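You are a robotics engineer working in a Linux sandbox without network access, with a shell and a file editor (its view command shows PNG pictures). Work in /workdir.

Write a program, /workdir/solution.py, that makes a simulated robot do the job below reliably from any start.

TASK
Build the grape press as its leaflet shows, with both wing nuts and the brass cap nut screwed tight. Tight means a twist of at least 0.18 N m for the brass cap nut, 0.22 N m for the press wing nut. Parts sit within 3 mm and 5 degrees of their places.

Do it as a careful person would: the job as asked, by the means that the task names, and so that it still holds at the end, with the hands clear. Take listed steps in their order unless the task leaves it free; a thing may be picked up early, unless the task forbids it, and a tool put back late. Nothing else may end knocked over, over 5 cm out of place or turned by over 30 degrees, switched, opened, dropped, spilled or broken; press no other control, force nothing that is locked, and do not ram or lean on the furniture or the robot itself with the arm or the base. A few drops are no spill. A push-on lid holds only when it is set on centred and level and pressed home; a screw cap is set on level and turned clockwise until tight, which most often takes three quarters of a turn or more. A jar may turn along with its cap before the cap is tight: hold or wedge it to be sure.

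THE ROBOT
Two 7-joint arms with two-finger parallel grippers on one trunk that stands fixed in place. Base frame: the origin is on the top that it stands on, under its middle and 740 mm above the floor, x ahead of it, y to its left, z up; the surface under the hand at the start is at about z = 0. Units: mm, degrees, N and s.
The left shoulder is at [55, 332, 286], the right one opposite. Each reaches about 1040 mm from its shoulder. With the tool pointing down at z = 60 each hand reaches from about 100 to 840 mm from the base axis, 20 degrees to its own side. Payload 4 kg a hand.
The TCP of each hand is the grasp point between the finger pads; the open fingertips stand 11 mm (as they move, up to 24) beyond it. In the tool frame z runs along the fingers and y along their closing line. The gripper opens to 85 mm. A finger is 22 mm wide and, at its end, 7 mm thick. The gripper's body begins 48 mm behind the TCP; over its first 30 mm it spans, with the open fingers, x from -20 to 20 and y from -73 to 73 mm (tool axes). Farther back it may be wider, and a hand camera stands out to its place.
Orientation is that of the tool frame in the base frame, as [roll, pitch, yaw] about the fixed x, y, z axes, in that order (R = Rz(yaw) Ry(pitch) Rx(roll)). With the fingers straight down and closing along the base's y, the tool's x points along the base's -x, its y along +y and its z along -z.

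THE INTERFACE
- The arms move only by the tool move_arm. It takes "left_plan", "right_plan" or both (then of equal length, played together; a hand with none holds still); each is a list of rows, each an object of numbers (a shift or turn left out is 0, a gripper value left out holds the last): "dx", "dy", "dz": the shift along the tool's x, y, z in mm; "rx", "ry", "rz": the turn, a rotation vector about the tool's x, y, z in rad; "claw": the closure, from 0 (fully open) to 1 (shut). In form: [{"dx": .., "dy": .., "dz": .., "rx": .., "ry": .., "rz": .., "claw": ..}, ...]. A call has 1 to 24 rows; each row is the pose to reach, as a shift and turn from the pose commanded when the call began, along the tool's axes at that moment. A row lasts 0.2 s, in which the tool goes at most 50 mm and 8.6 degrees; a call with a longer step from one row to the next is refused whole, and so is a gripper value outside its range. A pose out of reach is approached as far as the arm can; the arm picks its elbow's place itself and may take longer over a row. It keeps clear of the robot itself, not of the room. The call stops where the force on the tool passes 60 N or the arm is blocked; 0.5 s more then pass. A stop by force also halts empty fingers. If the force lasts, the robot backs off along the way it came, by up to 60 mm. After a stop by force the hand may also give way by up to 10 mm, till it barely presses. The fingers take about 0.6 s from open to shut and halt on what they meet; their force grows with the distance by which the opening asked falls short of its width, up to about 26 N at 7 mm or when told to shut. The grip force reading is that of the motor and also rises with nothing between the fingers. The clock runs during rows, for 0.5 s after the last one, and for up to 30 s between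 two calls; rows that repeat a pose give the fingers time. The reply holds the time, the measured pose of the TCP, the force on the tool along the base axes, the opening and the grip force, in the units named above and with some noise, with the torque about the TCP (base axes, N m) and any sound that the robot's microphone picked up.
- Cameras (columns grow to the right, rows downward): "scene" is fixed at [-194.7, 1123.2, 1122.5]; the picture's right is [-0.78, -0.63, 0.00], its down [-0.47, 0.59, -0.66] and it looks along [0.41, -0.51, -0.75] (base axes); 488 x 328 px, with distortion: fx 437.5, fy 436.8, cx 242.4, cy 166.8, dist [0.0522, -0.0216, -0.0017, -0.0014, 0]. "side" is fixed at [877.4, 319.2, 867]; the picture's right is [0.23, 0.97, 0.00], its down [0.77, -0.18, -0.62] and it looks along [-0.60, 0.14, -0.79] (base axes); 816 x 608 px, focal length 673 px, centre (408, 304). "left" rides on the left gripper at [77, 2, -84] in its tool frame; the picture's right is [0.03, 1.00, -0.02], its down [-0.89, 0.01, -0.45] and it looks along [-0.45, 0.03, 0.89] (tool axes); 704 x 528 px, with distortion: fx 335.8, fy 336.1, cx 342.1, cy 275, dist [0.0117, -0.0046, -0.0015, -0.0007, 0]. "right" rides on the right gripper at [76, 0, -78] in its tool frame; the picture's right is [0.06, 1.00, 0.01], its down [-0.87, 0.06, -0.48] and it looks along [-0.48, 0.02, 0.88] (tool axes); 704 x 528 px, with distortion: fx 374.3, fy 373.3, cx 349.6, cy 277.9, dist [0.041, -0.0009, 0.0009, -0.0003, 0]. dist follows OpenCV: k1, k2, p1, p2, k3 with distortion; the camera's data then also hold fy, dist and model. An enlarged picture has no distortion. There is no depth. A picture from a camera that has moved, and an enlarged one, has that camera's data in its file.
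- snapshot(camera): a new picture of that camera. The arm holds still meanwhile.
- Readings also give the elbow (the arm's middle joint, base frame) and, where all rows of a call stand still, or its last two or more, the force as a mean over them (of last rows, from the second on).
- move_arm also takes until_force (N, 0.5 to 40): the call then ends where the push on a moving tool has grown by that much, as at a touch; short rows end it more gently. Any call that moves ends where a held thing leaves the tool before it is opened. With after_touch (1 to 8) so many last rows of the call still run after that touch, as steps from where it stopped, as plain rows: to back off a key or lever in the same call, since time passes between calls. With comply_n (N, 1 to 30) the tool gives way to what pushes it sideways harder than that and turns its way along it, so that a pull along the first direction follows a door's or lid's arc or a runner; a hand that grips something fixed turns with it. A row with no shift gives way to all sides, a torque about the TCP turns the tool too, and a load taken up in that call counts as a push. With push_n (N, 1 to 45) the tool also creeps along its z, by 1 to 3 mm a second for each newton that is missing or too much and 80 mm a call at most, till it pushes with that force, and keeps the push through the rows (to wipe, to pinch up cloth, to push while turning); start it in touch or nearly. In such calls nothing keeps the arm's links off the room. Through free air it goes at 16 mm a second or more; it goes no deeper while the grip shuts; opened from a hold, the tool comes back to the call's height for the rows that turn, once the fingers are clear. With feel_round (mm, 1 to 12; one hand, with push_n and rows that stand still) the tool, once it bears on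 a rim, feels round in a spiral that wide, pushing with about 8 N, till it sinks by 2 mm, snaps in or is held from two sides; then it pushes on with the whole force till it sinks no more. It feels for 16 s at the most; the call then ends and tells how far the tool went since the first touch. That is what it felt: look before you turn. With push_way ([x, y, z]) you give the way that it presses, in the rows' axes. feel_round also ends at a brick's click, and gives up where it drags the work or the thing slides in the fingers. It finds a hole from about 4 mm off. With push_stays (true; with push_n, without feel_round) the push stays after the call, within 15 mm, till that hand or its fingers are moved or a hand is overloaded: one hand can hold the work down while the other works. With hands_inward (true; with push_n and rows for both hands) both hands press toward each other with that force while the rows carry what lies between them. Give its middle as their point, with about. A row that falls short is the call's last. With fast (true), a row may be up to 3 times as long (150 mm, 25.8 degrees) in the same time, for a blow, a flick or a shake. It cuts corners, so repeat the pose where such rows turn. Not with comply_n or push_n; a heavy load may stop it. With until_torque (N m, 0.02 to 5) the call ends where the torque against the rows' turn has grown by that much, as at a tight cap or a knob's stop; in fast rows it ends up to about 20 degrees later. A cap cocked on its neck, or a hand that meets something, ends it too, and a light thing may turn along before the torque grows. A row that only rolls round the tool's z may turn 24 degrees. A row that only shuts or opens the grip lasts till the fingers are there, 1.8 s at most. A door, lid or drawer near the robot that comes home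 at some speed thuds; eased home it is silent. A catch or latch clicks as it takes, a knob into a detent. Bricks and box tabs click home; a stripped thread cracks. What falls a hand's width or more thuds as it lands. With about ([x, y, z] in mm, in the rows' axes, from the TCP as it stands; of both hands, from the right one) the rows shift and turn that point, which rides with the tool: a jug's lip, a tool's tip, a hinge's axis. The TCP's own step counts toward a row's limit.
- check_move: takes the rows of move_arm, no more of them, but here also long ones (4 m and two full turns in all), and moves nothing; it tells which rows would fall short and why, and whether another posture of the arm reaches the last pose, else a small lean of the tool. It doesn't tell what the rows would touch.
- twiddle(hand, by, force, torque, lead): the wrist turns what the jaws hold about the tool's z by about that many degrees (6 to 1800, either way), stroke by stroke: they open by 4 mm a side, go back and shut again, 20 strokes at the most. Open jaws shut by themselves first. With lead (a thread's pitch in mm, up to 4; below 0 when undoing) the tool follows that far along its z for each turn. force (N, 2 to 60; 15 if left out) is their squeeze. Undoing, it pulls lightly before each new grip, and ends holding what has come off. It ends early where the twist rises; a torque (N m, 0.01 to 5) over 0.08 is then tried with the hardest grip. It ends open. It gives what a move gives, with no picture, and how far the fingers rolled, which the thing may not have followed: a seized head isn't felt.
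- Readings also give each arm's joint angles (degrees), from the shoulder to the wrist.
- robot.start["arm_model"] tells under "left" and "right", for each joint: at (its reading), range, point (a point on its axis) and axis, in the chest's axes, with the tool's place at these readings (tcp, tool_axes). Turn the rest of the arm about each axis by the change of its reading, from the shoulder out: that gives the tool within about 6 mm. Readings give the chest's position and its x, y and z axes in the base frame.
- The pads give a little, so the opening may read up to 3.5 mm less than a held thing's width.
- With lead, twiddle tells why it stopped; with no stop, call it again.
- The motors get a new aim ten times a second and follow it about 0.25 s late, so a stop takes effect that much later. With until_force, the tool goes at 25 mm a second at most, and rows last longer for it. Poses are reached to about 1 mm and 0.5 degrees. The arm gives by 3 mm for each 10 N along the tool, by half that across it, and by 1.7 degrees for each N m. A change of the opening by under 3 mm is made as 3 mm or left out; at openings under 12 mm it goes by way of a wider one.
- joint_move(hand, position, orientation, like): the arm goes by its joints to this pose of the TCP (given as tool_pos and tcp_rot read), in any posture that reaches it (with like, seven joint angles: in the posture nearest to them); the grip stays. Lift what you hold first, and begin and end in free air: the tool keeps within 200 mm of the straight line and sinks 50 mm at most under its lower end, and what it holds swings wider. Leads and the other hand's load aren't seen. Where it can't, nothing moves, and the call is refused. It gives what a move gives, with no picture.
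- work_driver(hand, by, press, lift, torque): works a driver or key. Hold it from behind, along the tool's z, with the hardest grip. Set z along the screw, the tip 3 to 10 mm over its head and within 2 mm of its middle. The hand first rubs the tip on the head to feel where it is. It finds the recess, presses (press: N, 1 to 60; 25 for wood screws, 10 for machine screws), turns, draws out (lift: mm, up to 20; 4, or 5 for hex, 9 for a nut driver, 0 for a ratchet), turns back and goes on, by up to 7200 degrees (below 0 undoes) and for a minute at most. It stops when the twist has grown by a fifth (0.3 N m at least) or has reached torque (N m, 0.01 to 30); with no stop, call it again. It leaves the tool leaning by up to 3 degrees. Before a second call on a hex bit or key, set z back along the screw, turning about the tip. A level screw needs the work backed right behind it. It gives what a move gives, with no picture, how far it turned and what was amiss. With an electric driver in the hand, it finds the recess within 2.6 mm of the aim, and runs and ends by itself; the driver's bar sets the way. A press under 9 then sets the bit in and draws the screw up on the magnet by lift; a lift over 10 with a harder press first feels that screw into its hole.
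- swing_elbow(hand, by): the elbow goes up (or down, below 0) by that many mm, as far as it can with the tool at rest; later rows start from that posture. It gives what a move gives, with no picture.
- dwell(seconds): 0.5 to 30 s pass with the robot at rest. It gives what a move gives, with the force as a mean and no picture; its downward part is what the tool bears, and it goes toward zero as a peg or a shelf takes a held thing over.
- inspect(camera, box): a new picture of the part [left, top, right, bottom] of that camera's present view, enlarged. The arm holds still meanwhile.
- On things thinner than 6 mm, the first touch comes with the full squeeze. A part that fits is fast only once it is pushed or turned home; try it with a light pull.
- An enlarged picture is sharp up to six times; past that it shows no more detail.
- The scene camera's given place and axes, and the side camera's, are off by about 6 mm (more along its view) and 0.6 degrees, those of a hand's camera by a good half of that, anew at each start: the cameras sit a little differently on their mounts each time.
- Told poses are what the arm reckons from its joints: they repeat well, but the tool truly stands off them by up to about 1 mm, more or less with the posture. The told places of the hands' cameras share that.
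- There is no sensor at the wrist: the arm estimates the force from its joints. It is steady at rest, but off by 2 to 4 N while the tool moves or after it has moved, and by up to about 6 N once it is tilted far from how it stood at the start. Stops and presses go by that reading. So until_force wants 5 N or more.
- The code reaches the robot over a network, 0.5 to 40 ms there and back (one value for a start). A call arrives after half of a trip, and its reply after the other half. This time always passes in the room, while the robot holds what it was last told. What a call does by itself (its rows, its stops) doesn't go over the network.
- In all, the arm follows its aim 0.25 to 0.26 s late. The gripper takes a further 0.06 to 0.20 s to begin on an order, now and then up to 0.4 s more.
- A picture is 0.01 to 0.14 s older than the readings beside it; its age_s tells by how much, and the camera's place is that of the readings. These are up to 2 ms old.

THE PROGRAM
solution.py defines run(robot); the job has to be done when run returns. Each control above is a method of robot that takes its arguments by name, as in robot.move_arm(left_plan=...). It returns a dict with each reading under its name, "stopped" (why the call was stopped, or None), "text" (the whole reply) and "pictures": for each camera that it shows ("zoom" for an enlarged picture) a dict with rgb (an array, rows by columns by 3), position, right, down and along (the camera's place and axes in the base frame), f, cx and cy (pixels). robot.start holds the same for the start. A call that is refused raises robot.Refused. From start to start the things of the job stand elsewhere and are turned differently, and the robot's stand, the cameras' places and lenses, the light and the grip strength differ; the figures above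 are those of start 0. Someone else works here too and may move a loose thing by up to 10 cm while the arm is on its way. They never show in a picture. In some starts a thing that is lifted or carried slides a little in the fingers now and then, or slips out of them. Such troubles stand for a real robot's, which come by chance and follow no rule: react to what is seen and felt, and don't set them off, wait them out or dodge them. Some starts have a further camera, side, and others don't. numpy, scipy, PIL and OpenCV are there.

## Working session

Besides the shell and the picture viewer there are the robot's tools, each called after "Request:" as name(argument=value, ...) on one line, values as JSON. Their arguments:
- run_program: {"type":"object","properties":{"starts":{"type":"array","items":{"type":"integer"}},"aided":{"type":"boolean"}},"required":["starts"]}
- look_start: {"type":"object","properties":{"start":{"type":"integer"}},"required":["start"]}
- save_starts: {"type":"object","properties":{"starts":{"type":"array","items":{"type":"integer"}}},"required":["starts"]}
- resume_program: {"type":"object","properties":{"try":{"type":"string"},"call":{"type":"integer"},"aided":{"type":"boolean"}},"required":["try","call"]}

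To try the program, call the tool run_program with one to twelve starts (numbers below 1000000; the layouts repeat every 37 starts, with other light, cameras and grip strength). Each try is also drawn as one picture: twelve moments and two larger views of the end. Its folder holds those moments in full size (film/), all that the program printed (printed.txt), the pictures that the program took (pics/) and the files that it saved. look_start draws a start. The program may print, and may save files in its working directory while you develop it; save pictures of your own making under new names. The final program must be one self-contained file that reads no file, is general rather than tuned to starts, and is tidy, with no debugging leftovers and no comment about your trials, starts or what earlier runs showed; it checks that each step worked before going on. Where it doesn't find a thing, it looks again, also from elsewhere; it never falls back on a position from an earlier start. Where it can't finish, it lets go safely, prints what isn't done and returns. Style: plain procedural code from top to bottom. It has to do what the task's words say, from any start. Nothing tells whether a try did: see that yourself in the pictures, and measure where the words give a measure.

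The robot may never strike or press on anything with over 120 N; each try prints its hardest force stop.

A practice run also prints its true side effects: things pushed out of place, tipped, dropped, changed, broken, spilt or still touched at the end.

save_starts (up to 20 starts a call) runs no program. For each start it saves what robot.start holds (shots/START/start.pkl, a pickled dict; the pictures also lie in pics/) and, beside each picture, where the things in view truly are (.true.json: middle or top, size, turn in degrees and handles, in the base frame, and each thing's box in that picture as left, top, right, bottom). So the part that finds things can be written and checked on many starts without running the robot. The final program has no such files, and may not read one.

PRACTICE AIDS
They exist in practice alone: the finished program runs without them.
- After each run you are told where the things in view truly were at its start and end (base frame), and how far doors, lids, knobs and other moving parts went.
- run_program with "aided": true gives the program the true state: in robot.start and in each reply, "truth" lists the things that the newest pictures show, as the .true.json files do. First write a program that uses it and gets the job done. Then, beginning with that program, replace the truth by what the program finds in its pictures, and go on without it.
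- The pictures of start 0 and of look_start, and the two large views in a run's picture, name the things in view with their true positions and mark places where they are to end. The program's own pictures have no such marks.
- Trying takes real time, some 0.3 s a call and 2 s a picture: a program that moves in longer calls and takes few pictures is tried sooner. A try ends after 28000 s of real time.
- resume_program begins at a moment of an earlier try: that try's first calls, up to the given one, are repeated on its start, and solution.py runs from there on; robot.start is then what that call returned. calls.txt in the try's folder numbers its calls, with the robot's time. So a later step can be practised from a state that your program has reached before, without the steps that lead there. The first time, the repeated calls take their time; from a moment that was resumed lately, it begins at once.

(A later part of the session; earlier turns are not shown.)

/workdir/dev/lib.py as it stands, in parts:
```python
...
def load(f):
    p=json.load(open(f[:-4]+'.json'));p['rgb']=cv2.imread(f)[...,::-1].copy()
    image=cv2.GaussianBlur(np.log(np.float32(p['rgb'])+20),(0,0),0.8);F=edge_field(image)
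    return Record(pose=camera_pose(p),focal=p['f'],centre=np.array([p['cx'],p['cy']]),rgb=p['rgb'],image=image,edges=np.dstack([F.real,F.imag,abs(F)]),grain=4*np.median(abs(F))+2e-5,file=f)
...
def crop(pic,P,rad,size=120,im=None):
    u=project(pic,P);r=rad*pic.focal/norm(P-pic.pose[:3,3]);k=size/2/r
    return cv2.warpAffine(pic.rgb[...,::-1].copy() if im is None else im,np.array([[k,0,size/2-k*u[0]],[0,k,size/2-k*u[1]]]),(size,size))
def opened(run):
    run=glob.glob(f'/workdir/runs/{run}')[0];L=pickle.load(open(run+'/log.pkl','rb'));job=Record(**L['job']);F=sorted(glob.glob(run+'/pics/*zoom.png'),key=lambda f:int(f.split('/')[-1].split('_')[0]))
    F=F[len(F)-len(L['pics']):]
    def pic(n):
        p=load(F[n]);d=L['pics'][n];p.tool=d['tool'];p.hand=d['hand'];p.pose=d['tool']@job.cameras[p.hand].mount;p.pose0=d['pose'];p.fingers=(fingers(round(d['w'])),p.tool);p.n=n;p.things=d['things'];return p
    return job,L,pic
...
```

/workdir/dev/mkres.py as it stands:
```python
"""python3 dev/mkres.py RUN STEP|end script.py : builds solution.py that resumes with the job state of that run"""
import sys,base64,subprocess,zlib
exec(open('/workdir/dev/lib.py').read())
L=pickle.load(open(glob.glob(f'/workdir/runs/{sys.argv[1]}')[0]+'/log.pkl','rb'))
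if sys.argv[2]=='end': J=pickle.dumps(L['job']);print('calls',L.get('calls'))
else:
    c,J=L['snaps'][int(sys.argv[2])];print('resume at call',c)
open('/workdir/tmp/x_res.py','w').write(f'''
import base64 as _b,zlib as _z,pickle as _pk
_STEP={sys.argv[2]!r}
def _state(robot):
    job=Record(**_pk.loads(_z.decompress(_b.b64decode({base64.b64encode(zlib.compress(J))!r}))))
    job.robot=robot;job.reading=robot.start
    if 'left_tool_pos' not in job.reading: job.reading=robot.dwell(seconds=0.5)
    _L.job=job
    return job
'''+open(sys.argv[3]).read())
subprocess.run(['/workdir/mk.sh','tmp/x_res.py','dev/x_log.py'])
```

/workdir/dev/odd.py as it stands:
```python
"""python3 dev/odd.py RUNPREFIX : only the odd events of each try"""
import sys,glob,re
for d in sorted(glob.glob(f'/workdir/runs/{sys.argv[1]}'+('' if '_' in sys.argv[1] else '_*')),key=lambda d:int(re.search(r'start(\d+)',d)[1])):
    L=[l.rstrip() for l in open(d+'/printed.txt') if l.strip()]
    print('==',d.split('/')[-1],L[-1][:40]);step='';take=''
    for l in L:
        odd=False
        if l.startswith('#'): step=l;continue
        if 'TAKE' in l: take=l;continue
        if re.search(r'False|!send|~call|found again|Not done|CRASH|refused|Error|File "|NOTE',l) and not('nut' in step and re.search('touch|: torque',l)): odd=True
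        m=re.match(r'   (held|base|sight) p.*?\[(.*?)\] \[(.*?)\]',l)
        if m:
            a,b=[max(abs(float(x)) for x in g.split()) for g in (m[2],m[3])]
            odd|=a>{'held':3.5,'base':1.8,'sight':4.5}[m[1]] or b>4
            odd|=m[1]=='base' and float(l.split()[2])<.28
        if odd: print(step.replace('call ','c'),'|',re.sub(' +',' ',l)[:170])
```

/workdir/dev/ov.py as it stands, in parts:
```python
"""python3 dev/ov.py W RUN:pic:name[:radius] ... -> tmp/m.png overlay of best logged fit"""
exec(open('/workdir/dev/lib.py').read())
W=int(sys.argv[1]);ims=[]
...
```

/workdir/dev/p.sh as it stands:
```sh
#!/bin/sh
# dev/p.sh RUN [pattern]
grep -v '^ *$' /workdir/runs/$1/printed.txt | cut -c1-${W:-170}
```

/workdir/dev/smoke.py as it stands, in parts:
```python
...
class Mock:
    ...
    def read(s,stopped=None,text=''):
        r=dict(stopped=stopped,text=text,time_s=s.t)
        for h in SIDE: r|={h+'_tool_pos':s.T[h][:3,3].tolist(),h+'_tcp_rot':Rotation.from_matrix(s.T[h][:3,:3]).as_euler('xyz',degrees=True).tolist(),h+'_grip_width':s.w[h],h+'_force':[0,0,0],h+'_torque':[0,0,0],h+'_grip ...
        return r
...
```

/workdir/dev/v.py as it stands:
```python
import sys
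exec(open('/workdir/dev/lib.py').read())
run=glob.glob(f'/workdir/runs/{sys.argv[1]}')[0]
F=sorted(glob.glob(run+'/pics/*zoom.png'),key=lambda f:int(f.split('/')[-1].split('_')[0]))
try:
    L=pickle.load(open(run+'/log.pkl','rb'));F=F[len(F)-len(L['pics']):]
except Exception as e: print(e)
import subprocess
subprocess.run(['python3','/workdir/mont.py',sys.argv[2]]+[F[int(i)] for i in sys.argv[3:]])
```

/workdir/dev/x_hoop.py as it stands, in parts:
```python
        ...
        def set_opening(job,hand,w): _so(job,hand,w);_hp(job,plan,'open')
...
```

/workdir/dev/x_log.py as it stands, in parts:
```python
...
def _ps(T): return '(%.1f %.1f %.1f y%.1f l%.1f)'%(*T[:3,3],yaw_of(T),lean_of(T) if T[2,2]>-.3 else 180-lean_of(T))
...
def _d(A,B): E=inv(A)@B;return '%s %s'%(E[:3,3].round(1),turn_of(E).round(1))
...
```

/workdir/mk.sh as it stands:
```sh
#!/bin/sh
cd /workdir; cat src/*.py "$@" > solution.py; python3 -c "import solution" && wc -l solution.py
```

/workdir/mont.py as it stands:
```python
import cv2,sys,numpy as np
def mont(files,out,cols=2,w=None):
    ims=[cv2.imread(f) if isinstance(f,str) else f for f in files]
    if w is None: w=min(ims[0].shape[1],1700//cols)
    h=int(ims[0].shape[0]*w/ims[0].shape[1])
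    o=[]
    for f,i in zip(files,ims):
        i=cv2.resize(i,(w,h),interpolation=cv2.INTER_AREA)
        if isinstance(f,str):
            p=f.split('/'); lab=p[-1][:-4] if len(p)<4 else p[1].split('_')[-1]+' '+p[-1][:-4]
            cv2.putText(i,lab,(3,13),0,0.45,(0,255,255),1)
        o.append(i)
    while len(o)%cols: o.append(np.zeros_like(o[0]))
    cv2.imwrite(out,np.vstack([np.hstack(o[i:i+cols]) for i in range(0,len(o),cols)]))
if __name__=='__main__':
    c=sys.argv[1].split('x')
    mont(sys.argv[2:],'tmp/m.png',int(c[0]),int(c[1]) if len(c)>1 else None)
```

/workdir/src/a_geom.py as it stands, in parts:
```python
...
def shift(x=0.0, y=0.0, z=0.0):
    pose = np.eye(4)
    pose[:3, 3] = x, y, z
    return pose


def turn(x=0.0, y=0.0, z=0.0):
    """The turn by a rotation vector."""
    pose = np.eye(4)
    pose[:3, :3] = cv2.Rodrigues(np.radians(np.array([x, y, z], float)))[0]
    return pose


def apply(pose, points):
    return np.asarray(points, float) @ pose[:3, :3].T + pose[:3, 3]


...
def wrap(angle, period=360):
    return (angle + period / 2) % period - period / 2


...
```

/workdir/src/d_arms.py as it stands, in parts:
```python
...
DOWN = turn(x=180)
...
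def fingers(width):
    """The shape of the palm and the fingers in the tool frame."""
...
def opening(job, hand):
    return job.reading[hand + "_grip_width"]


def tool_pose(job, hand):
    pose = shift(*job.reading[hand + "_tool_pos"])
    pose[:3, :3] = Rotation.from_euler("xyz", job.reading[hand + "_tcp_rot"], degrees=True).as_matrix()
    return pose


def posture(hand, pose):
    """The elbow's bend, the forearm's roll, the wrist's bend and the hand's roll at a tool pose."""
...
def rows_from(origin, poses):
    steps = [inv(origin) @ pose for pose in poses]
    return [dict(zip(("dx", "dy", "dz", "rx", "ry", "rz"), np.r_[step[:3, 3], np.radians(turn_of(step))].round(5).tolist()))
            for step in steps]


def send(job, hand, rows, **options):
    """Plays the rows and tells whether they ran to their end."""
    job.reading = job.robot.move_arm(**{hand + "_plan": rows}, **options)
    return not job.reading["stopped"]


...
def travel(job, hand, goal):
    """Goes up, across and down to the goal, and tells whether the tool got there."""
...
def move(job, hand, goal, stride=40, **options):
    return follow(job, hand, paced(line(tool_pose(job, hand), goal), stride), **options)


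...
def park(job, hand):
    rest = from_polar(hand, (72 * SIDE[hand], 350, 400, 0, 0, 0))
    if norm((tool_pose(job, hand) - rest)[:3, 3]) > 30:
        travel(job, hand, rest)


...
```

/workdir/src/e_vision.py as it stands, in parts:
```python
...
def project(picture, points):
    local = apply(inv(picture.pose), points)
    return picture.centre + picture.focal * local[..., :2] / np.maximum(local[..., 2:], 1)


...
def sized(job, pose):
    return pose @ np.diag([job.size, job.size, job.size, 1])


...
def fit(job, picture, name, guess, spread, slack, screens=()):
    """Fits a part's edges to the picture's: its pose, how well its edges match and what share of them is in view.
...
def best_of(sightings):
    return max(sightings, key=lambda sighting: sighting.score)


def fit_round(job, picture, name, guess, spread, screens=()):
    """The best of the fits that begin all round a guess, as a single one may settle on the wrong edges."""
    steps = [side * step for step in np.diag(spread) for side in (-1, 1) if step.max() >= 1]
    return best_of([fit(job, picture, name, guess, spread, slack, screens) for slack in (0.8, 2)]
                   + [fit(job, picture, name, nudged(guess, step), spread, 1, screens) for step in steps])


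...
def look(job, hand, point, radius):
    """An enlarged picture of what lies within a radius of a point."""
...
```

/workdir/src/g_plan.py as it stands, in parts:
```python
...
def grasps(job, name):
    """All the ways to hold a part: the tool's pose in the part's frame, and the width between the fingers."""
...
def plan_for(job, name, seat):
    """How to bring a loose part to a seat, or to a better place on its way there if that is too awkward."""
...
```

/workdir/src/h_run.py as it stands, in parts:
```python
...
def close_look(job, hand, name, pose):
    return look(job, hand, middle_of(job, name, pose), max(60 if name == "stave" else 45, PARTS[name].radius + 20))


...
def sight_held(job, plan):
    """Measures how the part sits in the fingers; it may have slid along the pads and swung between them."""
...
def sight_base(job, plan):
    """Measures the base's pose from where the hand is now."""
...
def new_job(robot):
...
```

View /workdir/tmp/m.png

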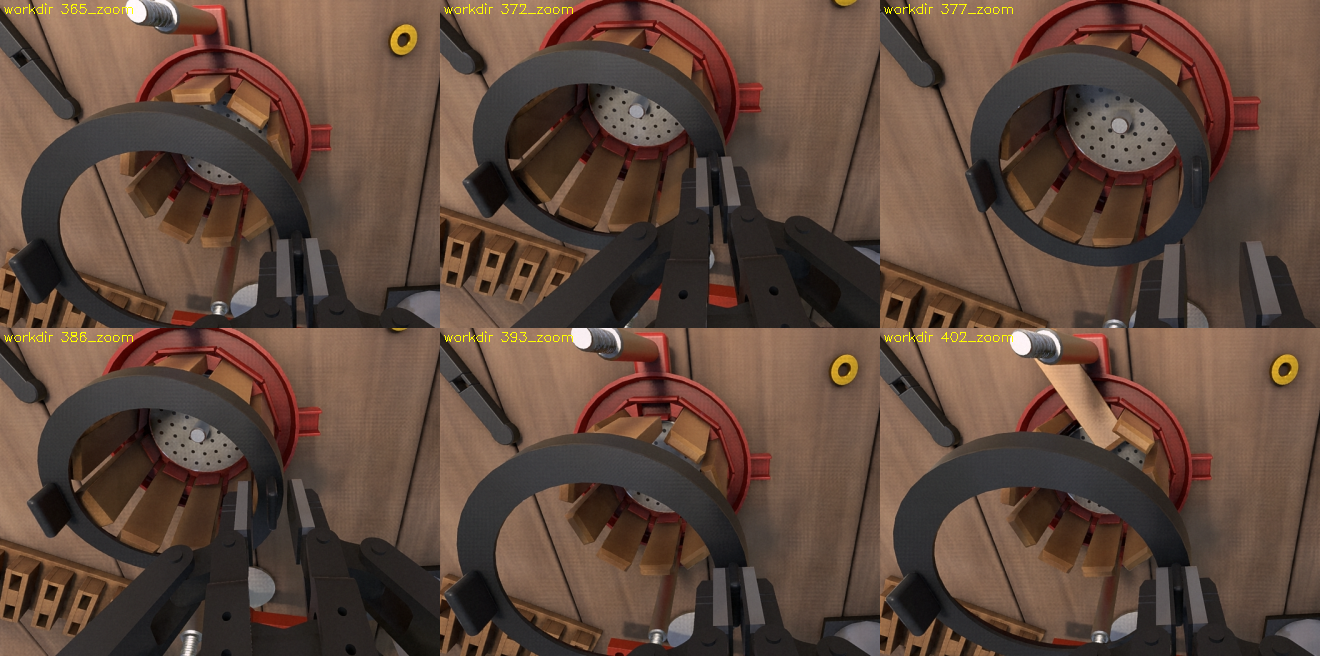

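```bash
cd /workdir && for s in 12 2 8 6; do W=200 dev/p.sh 026_start$s | sed -n '/^#1 /,/^#11/p' | grep -B1 '^#' | grep sight | sed 's/.*\] \[ *//; s/ .*//' | tr '\n' ' '; echo; done; python3 dev/v.py 026_start12 2x660 98 101 115 122
```

```text
-0. 2.6 -0.3 -0.1 -0.1 0.3 0.6 0. 0.1 -0. 
-0.5 -0.6 -0.1 0.7 -0. 0.1 -0.1 -0. 0.1 -0. 
2.3 0.6 -0.2 0.1 -0. -0.1 -0.2 -0.1 -0.1 0.1 
-0.3 -0.4 0. -0.1 0.1 0. -0. 0.2 0.1 -0. 
```

View /workdir/tmp/m.png

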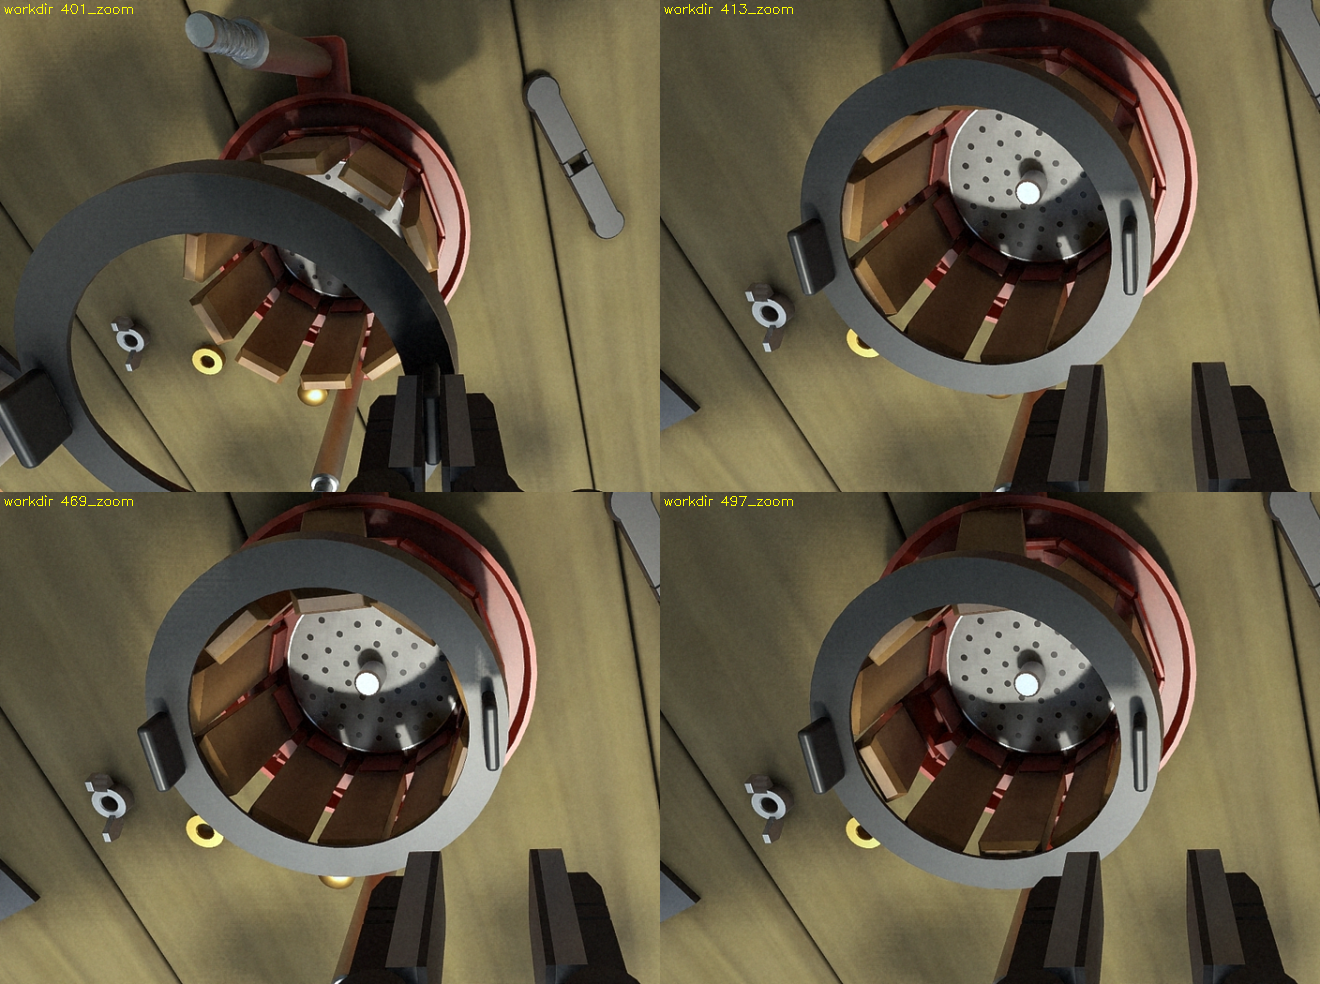

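```bash
cd /workdir && W=200 dev/p.sh 026_start12 | sed -n '/^#11/,/^#12/p' | grep 'held p\|short\|took' | grep -v HOOP| cut -c1-100; cat > dev/cr.py <<'E'
"""python3 dev/cr.py RUN W x,y,z(base frame) radius picnos"""
exec(open('/workdir/dev/lib.py').read())
job,L,pic=opened(sys.argv[1]);W=int(sys.argv[2]);P=apply(sized(job,job.base.pose),eval(sys.argv[3]));ims=[]
for n in sys.argv[5:]:
    p=pic(int(n));p.rgb=np.uint8(np.clip((p.rgb/255)**.6*280,0,255));im=crop(p,P,float(sys.argv[4]),W);cv2.putText(im,n,(3,14),0,.5,(0,255,255),1);ims.append(im)
c=min(max(1,1330//W),len(ims));ims+=[ims[0]*0]*(-len(ims)%c)
cv2.imwrite('/workdir/tmp/m.png',np.vstack([np.hstack(ims[i:i+c]) for i in range(0,len(ims),c)]))
E
python3 dev/cr.py 026_start12 440 0,0,100 90 98 99 103 105 112 119
```

```text
   held p96 0.69 sh 0.78 [ 0.1 -0.1 -0.5] [ 0.2  0.1 -0. ] w 14.5
   took t589.5 True w -0.2 25.8 [0.6, -1.0, -0.2]
   held p97 0.55 sh 0.68 [ 0.4 -0.5  0.1] [-0.7 -0.3 -0.2] w -0.2
   short 2.1 [-0.3 -0. ]
   held p103 0.65 sh 0.72 [-0.1  0.1  0.1] [ 0.1  0.  -0. ] w 14.3
   took t640.3 True w -0.2 25.7 [0.8, -1.9, -0.3]
   held p104 0.56 sh 0.67 [ 0.1 -0.  -1. ] [-0.6 -0.1 -0. ] w -0.2
   short 2.4 [ 0.2 -0. ]
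   held p110 0.66 sh 0.73 [-0.3 -0.6 -0. ] [-0.   0.1 -0.1] w 14.3
   took t684.8 True w -0.2 25.5 [3.7, -0.9, -1.0]
   held p111 0.56 sh 0.66 [ 0.5  0.8 -0.9] [-0.8 -0.  -0.4] w -0.2
   short 1.6 [1.1 0.3]
   held p117 0.62 sh 0.75 [-0.2  0.3  0.2] [ 0.  -0.3  0. ] w 14.3
   took t731.4 True w -0.2 25.4 [0.8, -0.3, 0.0]
   held p118 0.56 sh 0.73 [ 0.5 -0.6 -1.2] [-0.8 -0.1 -0.4] w 0.2
   short 0.6 [-0.2  0. ]
```

View /workdir/tmp/m.png

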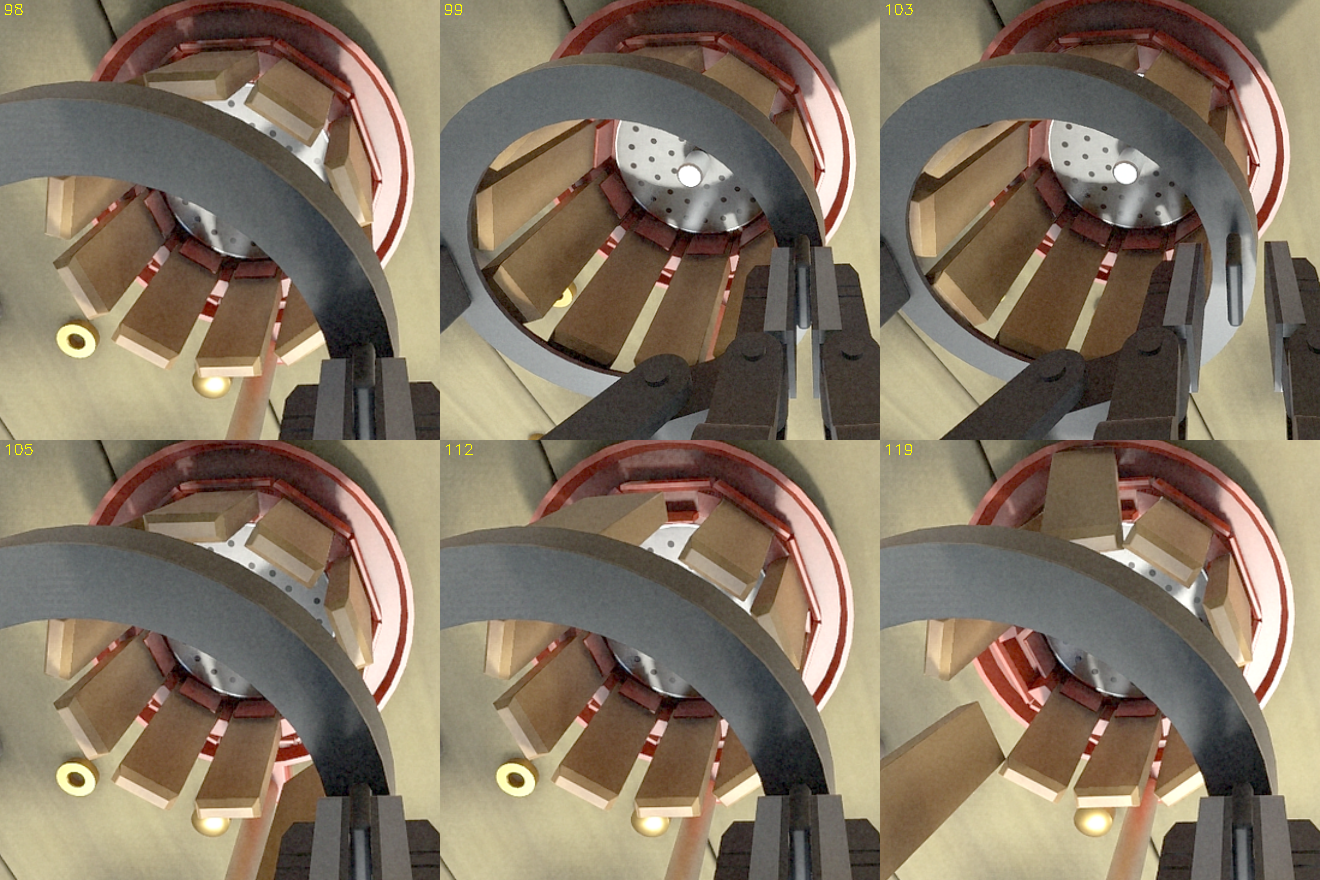

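```bash
cd /workdir
cat > tmp/x_u.py <<'E'

def run(robot):
    job=new_job(robot);job.size=0.93
    hoop=shift(489,-187,-7)@turn(z=-92)
    for h in ('left','right'): park(job,h)
    g=[g for g in grasps(job,'hoop') if g.tilt==0]
    g=min(g,key=lambda g:abs(posture('right',hoop@g.tool)[3]))
    travel(job,'right',hoop@g.tool@shift(z=-85));set_opening(job,'right',25)
    move(job,'right',hoop@g.tool,10,until_force=12);set_opening(job,'right',0)
    move(job,'right',shift(z=300)@tool_pose(job,'right'))
    def jm(h,T):
        job.reading=robot.joint_move(hand=h,position=T[:3,3].tolist(),orientation=Rotation.from_matrix(T[:3,:3]).as_euler('xyz',degrees=True).tolist())
    # hoop hangs down from the lug
    for yaw in (0,180):
        T=shift(500,-60,420)@turn(z=-25)@turn(x=80)@turn(z=yaw)@DOWN
        if (T@inv(g.tool))[2,3]<400: break
    jm('right',T);H=tool_pose(job,'right')@inv(g.tool);print(H)
    for a,b in ((0,0),(25,0),(-25,0),(0,25)):
        for yaw in (0,90,180,270):
            C=H@turn(a,b)@shift(z=-260)@turn(z=yaw)@turn(x=-15)
            L=C@inv(job.cameras['left'].mount)
            if L[2,3]<250: continue
            try: jm('left',L)
            except robot.Refused as e: print(e);continue
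            look(job,'left',H[:3,3],80);look(job,'left',apply(H,(58,0,5)),30);break
E
./mk.sh tmp/x_u.py
```

```text
1330 solution.py
```

Request:
run_program(starts=[2], aided=true)

```text
start 2: the program ran to its end; ended at 58 s after 28 calls; force stops 0; side effects: gp hoop is still touched; picture: runs/027_start2/film.png
truly, at the start (base frame, mm): grape press base middle [308.0, 28.0, 83.0], turned -97.0 degrees; strainer disc middle [186.0, -194.0, 4.0], turned -62.0 degrees; oak stave middle [197.0, 194.0, 49.0], turned 133.0 degrees; oak stave middle [225.0, 221.0, 49.0], turned 133.0 degrees; oak stave middle [254.0, 247.0, 49.0], turned 134.0 degrees; oak stave middle [282.0, 274.0, 49.0], turned 133.0 degrees; oak stave middle [310.0, 300.0, 49.0], turned 133.0 degrees; oak stave middle [238.0, 149.0, 49.0], turned 133.0 degrees; oak stave middle [267.0, 176.0, 49.0], turned -50.0 degrees; oak stave middle [295.0, 202.0, 49.0], turned 133.0 degrees; oak stave middle [324.0, 229.0, 49.0], turned 130.0 degrees; oak stave middle [352.0, 255.0, 49.0], turned 133.0 degrees; basket hoop middle [489.0, -187.0, 8.0], turned -92.0 degrees; press crossbar middle [525.0, 270.0, 40.0], turned -36.0 degrees; spindle handle middle [494.0, -11.0, 0.0], turned -124.0 degrees; thick washer middle [313.0, -259.0, -3.0], turned 123.0 degrees
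truly, at the end (base frame, mm): grape press base middle [308.0, 28.0, 83.0], turned -97.0 degrees; strainer disc middle [186.0, -194.0, 4.0], turned -62.0 degrees; oak stave middle [197.0, 194.0, 49.0], turned 133.0 degrees; oak stave middle [225.0, 221.0, 49.0], turned 133.0 degrees; oak stave middle [254.0, 247.0, 49.0], turned 134.0 degrees; oak stave middle [282.0, 274.0, 49.0], turned 133.0 degrees; oak stave middle [310.0, 300.0, 49.0], turned 133.0 degrees; oak stave middle [238.0, 149.0, 49.0], turned 133.0 degrees; oak stave middle [267.0, 176.0, 49.0], turned -50.0 degrees; oak stave middle [295.0, 202.0, 49.0], turned 133.0 degrees; oak stave middle [324.0, 229.0, 49.0], turned 130.0 degrees; oak stave middle [352.0, 255.0, 49.0], turned 133.0 degrees; basket hoop middle [511.0, -39.0, 359.0], turned 155.0 degrees; press crossbar middle [525.0, 270.0, 40.0], turned -36.0 degrees; spindle handle middle [494.0, -11.0, 0.0], turned -124.0 degrees; thick washer middle [313.0, -259.0, -3.0], turned 123.0 degrees
[[-9.04825674e-01 -7.54910265e-02 -4.19036519e-01  5.13564054e+02]
 [ 4.25778643e-01 -1.56389734e-01 -8.91209739e-01 -3.17682505e+01]
 [ 1.74532837e-03 -9.84806253e-01  1.73647913e-01  3.57074561e+02]
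 [ 0.00000000e+00  0.00000000e+00  0.00000000e+00  1.00000000e+00]]
it found no way there; nothing moved
it found no way there; nothing moved
it found no way there; nothing moved
it found no way there; nothing moved
it found no way there; nothing moved
it found no way there; nothing moved
it found no way there; nothing moved
it found no way there; nothing moved
it found no way there; nothing moved
```

```bash
cd /workdir && ls runs/027_start2/pics/*zoom.png; python3 mont.py 2x660 $(ls runs/027_start2/pics/*zoom.png | head -4)
```

```text
runs/027_start2/pics/022_zoom.png
runs/027_start2/pics/023_zoom.png
runs/027_start2/pics/029_zoom.png
runs/027_start2/pics/030_zoom.png
```

View /workdir/tmp/m.png

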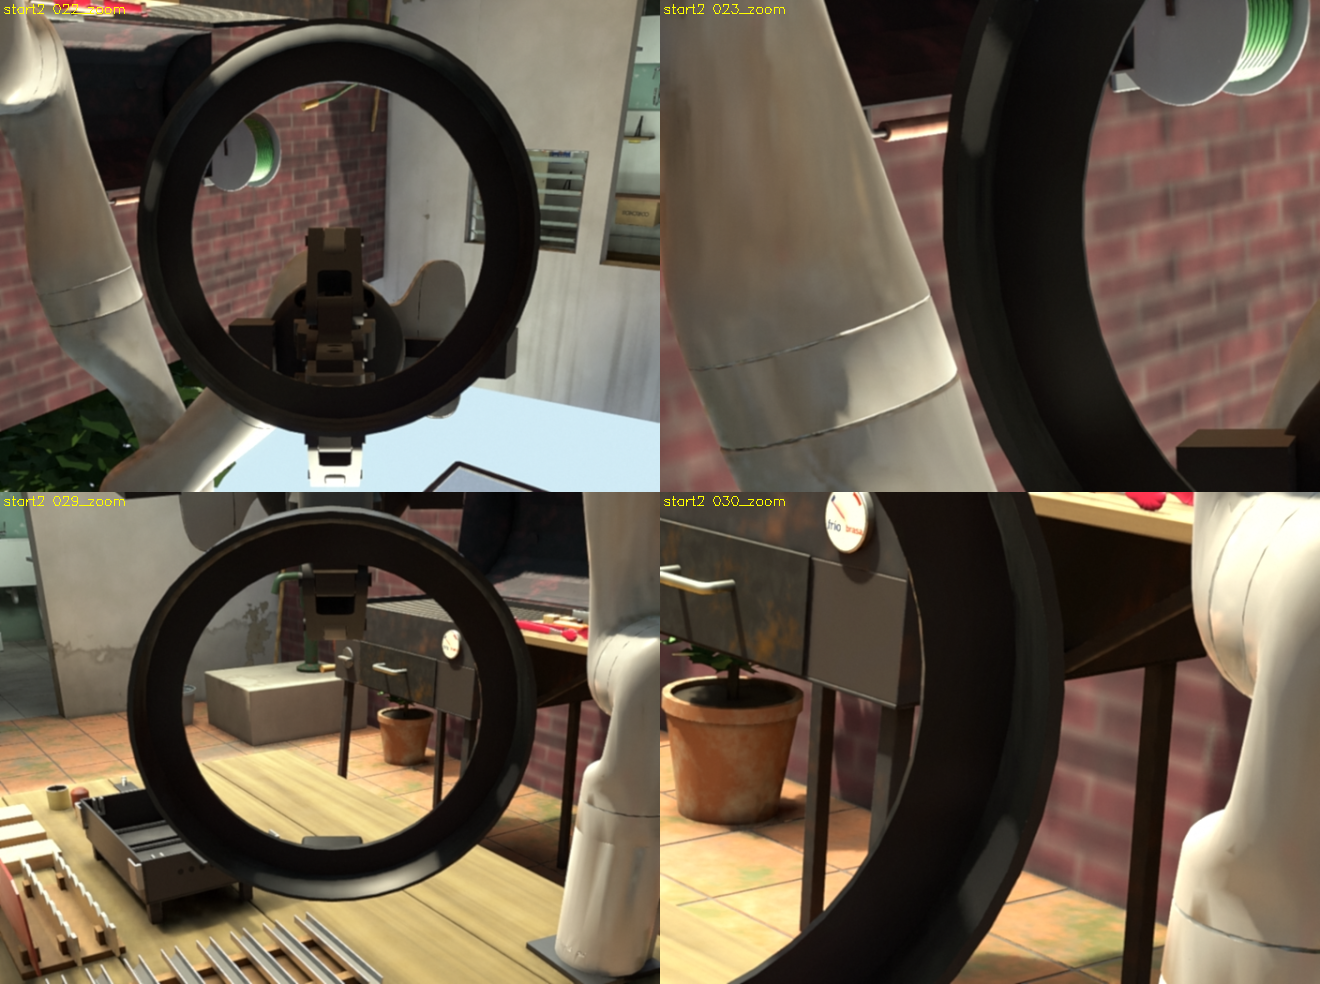

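```bash
cd /workdir && cat > tmp/a.py <<'E'
exec(open('dev/lib.py').read())
job0,L,_=opened('026_start2');job=Record(size=job0.size);print(job.size)
H=np.array([[-.904825674,-.0754910265,-.419036519,513.564054],[.425778643,-.156389734,-.891209739,-31.7682505],[.00174532837,-.984806253,.173647913,357.074561],[0,0,0,1]])
ims=[]
for a,b in ((22,23),(29,30)):
    p=load(f'runs/027_start2/pics/0{a}_zoom.png');q=load(f'runs/027_start2/pics/0{b}_zoom.png');p.fingers=q.fingers=(fingers(5),shift(z=5000))
    r=best_of(fit(job,p,'hoop',H@shift(x,y),(8,8,8,3,3,3),4) for x in(-6,0,6) for y in (-6,0,6));r=fit(job,p,'hoop',r.pose,(8,8,8,3,3,3),1);print(r.score)
    for z in (p,q):
        z.rgb=np.uint8(np.clip(np.float32(z.rgb)*5,0,255))
    im=q.rgb[...,::-1].copy()
    for (R,Z),c in (((69.5,0),(0,255,0)),((68.5,0),(0,255,0)),((65.2,13),(0,0,255)),((65.2,7),(0,255,255)),((53,13),(255,0,0))):
        for u in project(q,apply(sized(job,r.pose),[(R*np.cos(t),R*np.sin(t),Z) for t in np.linspace(0,6.283,200)])): cv2.circle(im,tuple(np.int32(u*16)),14,c,-1,cv2.LINE_AA,4)
    ims.append(im[:,150:550])
cv2.imwrite('tmp/m.png',cv2.resize(np.hstack(ims),None,fx=1.5,fy=1.5))
E
python3 tmp/a.py
```

```text
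0.9217318403859758
0.5388150484450723
0.4287222874784751
```

View /workdir/tmp/m.png

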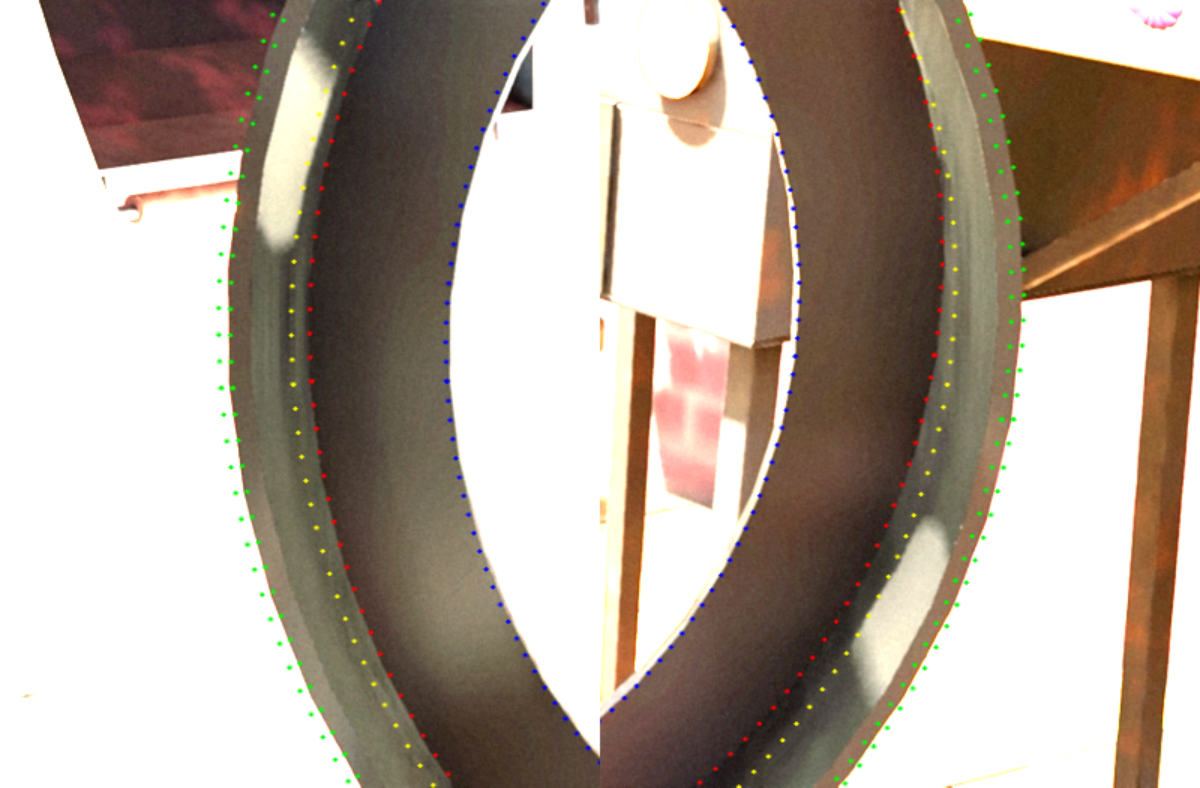

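```bash
cd /workdir && grep inspect runs/026_start12/calls.txt | sed -n '99p'; cat > dev/e6head.py <<'E'
def _begin(robot):
    job=_state(robot);plan=plan_for(job,'hoop',shift(z=117));plan.held=inv(plan.grasp.tool);plan.source=plan.part.pose
    sight_held(job,plan);on=inv(job.base.pose)@plan.goal;sight_base(job,plan);plan.goal=job.base.pose@on
    return job,plan
def _truth(job,tag=''):
    T=job.robot.snapshot(camera='scene')['truth'];o=[]
    T=T if isinstance(T,list) else T.get('things',T)
    for t in T:
        p=apply(inv(job.base.pose),t['centre'])
        if 'stave' in t['name']:
            a=np.degrees(np.arctan2(p[1],p[0]));o.append((round(a/36)%10,'%+.0f%+.0f%+.0f/%s'%(norm(p[:2])-58.1*job.size,wrap(a,36),p[2]-80*job.size,'%.0f'%t.get('tilt',0))))
        if 'hoop' in t['name']: h=(p-(0,0,133.2*job.size)).round(1),t.get('tilt',0)
    print('   T',tag,*h,*[s for _,s in sorted(o)])
def _hp(job,plan,tag):
    g=tool_pose(job,plan.hand)@plan.held if opening(job,plan.hand)<8 else plan.goal
    p=close_look(job,plan.hand,'hoop',g);b=fit_round(job,p,'hoop',g,(2,2,2,2,2,3))
    print('   HOOP',tag,'p%d %.2f'%(p.n,b.score),_d(plan.goal,b.pose),'byTool',_d(plan.goal,tool_pose(job,plan.hand)@plan.held),(np.array(job.reading[plan.hand+'_force'])@plan.goal[:3,:3]).round(1),np.array(job.reading[plan.hand+'_torque'])@plan.goal[:3,:3])
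    return b.pose
E
cat dev/e6head.py > tmp/e.py; cat >> tmp/e.py <<'E'
def run(robot):
    job,plan=_begin(robot);h=plan.hand;print(_ps(inv(job.base.pose)@plan.goal))
    t=robot.snapshot(camera='scene')['truth'];print(str(t)[:500])
    c=job.base.pose[:3,3]
    T=shift(c[0]+10,c[1]-190,165)@turn(z=90)@turn(y=100)
    try: job.reading=robot.joint_move(hand='right',position=(T[:3,3]+(0,0,100)).tolist(),orientation=Rotation.from_matrix(T[:3,:3]).as_euler('xyz',degrees=True).tolist());move(job,'right',T)
    except robot.Refused: pass
    _truth(job)
    for z in (15,12,10,8,7,6,5,4,3,2,1,0,-1):
        T=shift(z=z)@plan.goal@inv(plan.held)
        if z==15: move(job,h,T,15)
        else: send(job,h,rows_from(last,[T,T,T]))
        last=T
        _hp(job,plan,z);look(job,'right',apply(job.base.pose,(0,0,85)),65)
        if z in(8,4,0): _truth(job)
    send(job,h,rows_from(last,[shift(z=1.5)@last]))
    set_opening(job,h,20);_hp(job,plan,'open');_truth(job);look(job,'right',apply(job.base.pose,(0,0,85)),65)
E
python3 dev/mkres.py 026_start12 11 tmp/e.py
```

```text
358 599.7 s inspect
1423 solution.py
resume at call 341
```

Request:
resume_program(try="026_start12", call=358, aided=true)

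```text
start 12: the program ran to its end; ended at 632 s after 53 calls; force stops 0; side effects: none; picture: runs/028_start12/film.png
truly, at the start (base frame, mm): grape press base middle [403.0, 314.0, 85.0], turned -117.0 degrees; strainer disc middle [287.0, 71.0, 6.0], turned -108.0 degrees; oak stave middle [701.0, 600.0, 51.0], turned -26.0 degrees; oak stave middle [686.0, 564.0, 51.0], turned -23.0 degrees; oak stave middle [670.0, 528.0, 51.0], turned -23.0 degrees; oak stave middle [655.0, 492.0, 51.0], turned -23.0 degrees; oak stave middle [640.0, 457.0, 51.0], turned -23.0 degrees; oak stave middle [645.0, 624.0, 51.0], turned -23.0 degrees; oak stave middle [630.0, 588.0, 51.0], turned 156.0 degrees; oak stave middle [614.0, 552.0, 51.0], turned -23.0 degrees; oak stave middle [599.0, 517.0, 51.0], turned -23.0 degrees; oak stave middle [567.0, 470.0, 51.0], turned -23.0 degrees; basket hoop middle [459.0, 109.0, 10.0], turned -91.0 degrees; press crossbar middle [406.0, 551.0, 42.0], turned -161.0 degrees; spindle handle middle [560.0, 273.0, 2.0], turned 95.0 degrees; thick washer middle [118.0, 149.0, -1.0], turned -176.0 degrees
truly, at the end (base frame, mm): grape press base middle [403.0, 314.0, 85.0], turned -117.0 degrees; strainer disc middle [411.0, 310.0, 34.0], turned 172.0 degrees; oak stave middle [457.0, 333.0, 69.0], turned 117.0 degrees; oak stave middle [434.0, 356.0, 69.0], turned 154.0 degrees; oak stave middle [403.0, 360.0, 69.0], turned 9.0 degrees; oak stave middle [450.0, 272.0, 69.0], turned -135.0 degrees; oak stave middle [374.0, 346.0, 69.0], turned -135.0 degrees; oak stave middle [420.0, 256.0, 69.0], turned 9.0 degrees; oak stave middle [363.0, 285.0, 69.0], turned 117.0 degrees; oak stave middle [358.0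, 318.0, 69.0], turned -99.0 degrees; oak stave middle [464.0, 301.0, 69.0], turned 81.0 degrees; oak stave middle [387.0, 261.0, 69.0], turned -27.0 degrees; basket hoop middle [409.0, 306.0, 121.0], turned 64.0 degrees; press crossbar middle [406.0, 551.0, 42.0], turned -161.0 degrees; spindle handle middle [560.0, 273.0, 2.0], turned 95.0 degrees; thick washer middle [118.0, 149.0, -1.0], turned -176.0 degrees
```

```bash
cd /workdir; W=520 dev/p.sh 028_start12 | sed 's/  */ /g; s/\[ /[/g'; python3 dev/v.py 028_start12 3x440 3 9 17 23 27 30
```

```text
 held p0 0.58 sh 0.69 [0.7 -0.4 -0.5] [-0.7 -0.4 -0.1] w -0.2
 base p1 0.53 sh 0.46 [0. -0. -0.] [0. 0. 0.1]
(0.0 0.0 108.0 y0.0 l0.0)
[{'name': 'grape press base', 'centre': [403.0, 314.0, 85.0], 'size': [213.0, 180.0, 180.0], 'yaw': -117.0, 'tilt': 0, 'foot_top_z': [-5.0, 176.0]}, {'name': 'strainer disc', 'centre': [412.0, 310.0, 34.0], 'size': [87.0, 87.0, 22.0], 'yaw': 172.0, 'tilt': 0, 'foot_top_z': [23.0, 45.0]}, {'name': 'oak stave', 'centre': [459.0, 334.0, 69.0], 'size': [26.0, 9.0, 93.0], 'yaw': 117.0, 'tilt': 0, 'foot_top_z': [23.0, 115.0]}, {'name': 'oak stave', 'centre': [436.0, 357.0, 69.0], 'size': [26.0, 9.0, 9
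 T [0. 0.4 86.1] 1 -0-1+0/0 +0+1+0/0 -0+1+0/0 +0+0+0/0 +1-0+0/0 +0-0+0/0 +1-0+0/0 +0+0+0/0 +1-1+0/0 -0-0+0/0
 HOOP 15 p2 0.65 [-0.5 0.3 14.6] [0. -0. 0.1] byTool [-0.6 0.1 14.7] [-0. -0. 0.2] [-0.9 -0.6 0.8] [-0.08 -0.21 -0.19]
 HOOP 12 p4 0.64 [-0. 0.1 11.7] [-0.1 -0.1 0.2] byTool [-0.6 -0.1 11.7] [-0. -0. 0.3] [-1.9 -0.7 0.2] [0.01 -0.39 -0.11]
 HOOP 10 p6 0.66 [-0.4 0.1 9.1] [-0. -0. 0.2] byTool [-0.8 -0.2 9.4] [-0. -0. 0.3] [-1.7 -0.1 0.5] [-0.23 -0.3 -0.27]
 HOOP 8 p8 0.68 [-0.2 -0.5 8.7] [0.2 -0. 0.1] byTool [-0.6 -0.8 8.6] [-0. 0.1 0.3] [-1. -1.4 3.3] [-0.1 -0.21 -0.2 ]
 T [-0.4 -1. 10.1] 0 -0-1+0/0 +0+1+0/0 -0+1+0/0 +0+0+0/0 +1-0+0/0 +0-0+0/0 +1-0+0/0 +0+0+0/0 +1-1+0/0 -0-0+0/0
 HOOP 7 p10 0.66 [-0.5 -0.5 8.3] [0.5 -0.2 0. ] byTool [-0.9 -0.7 7.8] [0.1 -0.1 0.2] [-2.6 -2. 4.3] [0.08 -0.33 -0.32]
 HOOP 6 p12 0.67 [-0.8 -0.7 8.1] [0.6 -0.3 0.2] byTool [-0.9 -1. 7.5] [-0. -0.2 0.3] [-3.2 -3.1 6. ] [0.1 -0.37 -0.29]
 HOOP 5 p14 0.67 [-0.9 -0.8 7.9] [0.6 -0.2 0.3] byTool [-1. -1.1 7.2] [-0. -0.2 0.3] [-3.2 -3.1 6.2] [0.12 -0.38 -0.28]
 HOOP 4 p16 0.66 [-0.1 -0.1 6.7] [1. 0.4 0.4] byTool [-0.2 -0.6 5.9] [0.1 0.3 0.4] [-0.9 -2.2 6.1] [0.22 -0.16 -0.24]
 T [0.5 -0.5 8.1] 1 -0-1+0/0 +0+1+0/0 -0+1+0/0 +0+0+0/0 +1-0+0/0 +0-0+0/1 +1-0+0/0 +0+0+0/0 +1-1+0/0 -0-0+0/0
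 HOOP 3 p18 0.66 [0.3 -0.1 6.4] [1. 0.7 0.4] byTool [0.4 -0.6 5.4] [-0. 0.3 0.4] [-0.4 -3.1 7.9] [0.23 -0.12 -0.23]
 HOOP 2 p20 0.65 [0.3 -0.1 6.4] [0.9 0.7 0.3] byTool [0.4 -0.6 5.4] [-0. 0.3 0.4] [-0.5 -3. 7.8] [0.22 -0.15 -0.23]
 HOOP 1 p22 0.66 [-0. -0.4 4.9] [1.5 0.7 0.2] byTool [-0.2 -1.1 3.4] [0.1 -0.1 0.2] [-2.5 -5.1 6. ] [0.39 -0.3 -0.26]
 HOOP 0 p24 0.66 [-0.6 -0.3 4.3] [1.7 0.4 0.1] byTool [-0.6 -1.1 2.9] [0.3 -0.1 0.2] [-2.4 -3. 8. ] [0.35 -0.36 -0.17]
 T [-0.4 -1. 5.1] 2 -1+0+0/0 +0+1+0/0 -0+1+0/0 +0+0+0/0 +1-0+0/0 +1+0+0/0 +1-0+0/0 +0+0+0/0 +1-1+0/0 -0-0+0/0
 HOOP -1 p26 0.65 [-0.8 -0.1 4.1] [1.7 0.2 0.2] byTool [-0.7 -0.8 2.6] [0.3 -0.1 0.2] [-2.7 -3.4 8.1] [0.35 -0.35 -0.16]
 HOOP open p28 0.65 [-4.2 0.2 2.1] [0.7 -2.4 0.7] byTool [-1.1 -0.8 2.1] [0.3 -0.1 0.3] [0. -0.9 2.1] [0.2 -0.04 -0.14]
 T [-4.5 0.3 3.1] 2 -2+1+0/3 -3+0+0/4 -2+1+0/3 +0+0+0/0 +1-0+0/0 +1+0+0/0 +1-0+0/0 +0+0+0/0 -0-1+0/1 -2-0+0/4
[t632 w486 p30] ENDTraceback (most recent call last):
  File "/workdir/dev/v.py", line 9, in <module>
    subprocess.run(['python3','/workdir/mont.py',sys.argv[2]]+[F[int(i)] for i in sys.argv[3:]])
                                                               ~^^^^^^^^
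IndexError: list index out of range
```

```bash
cd /workdir && python3 dev/v.py 028_start12 2x660 3 9 27 29
```

```text
(no output)
```

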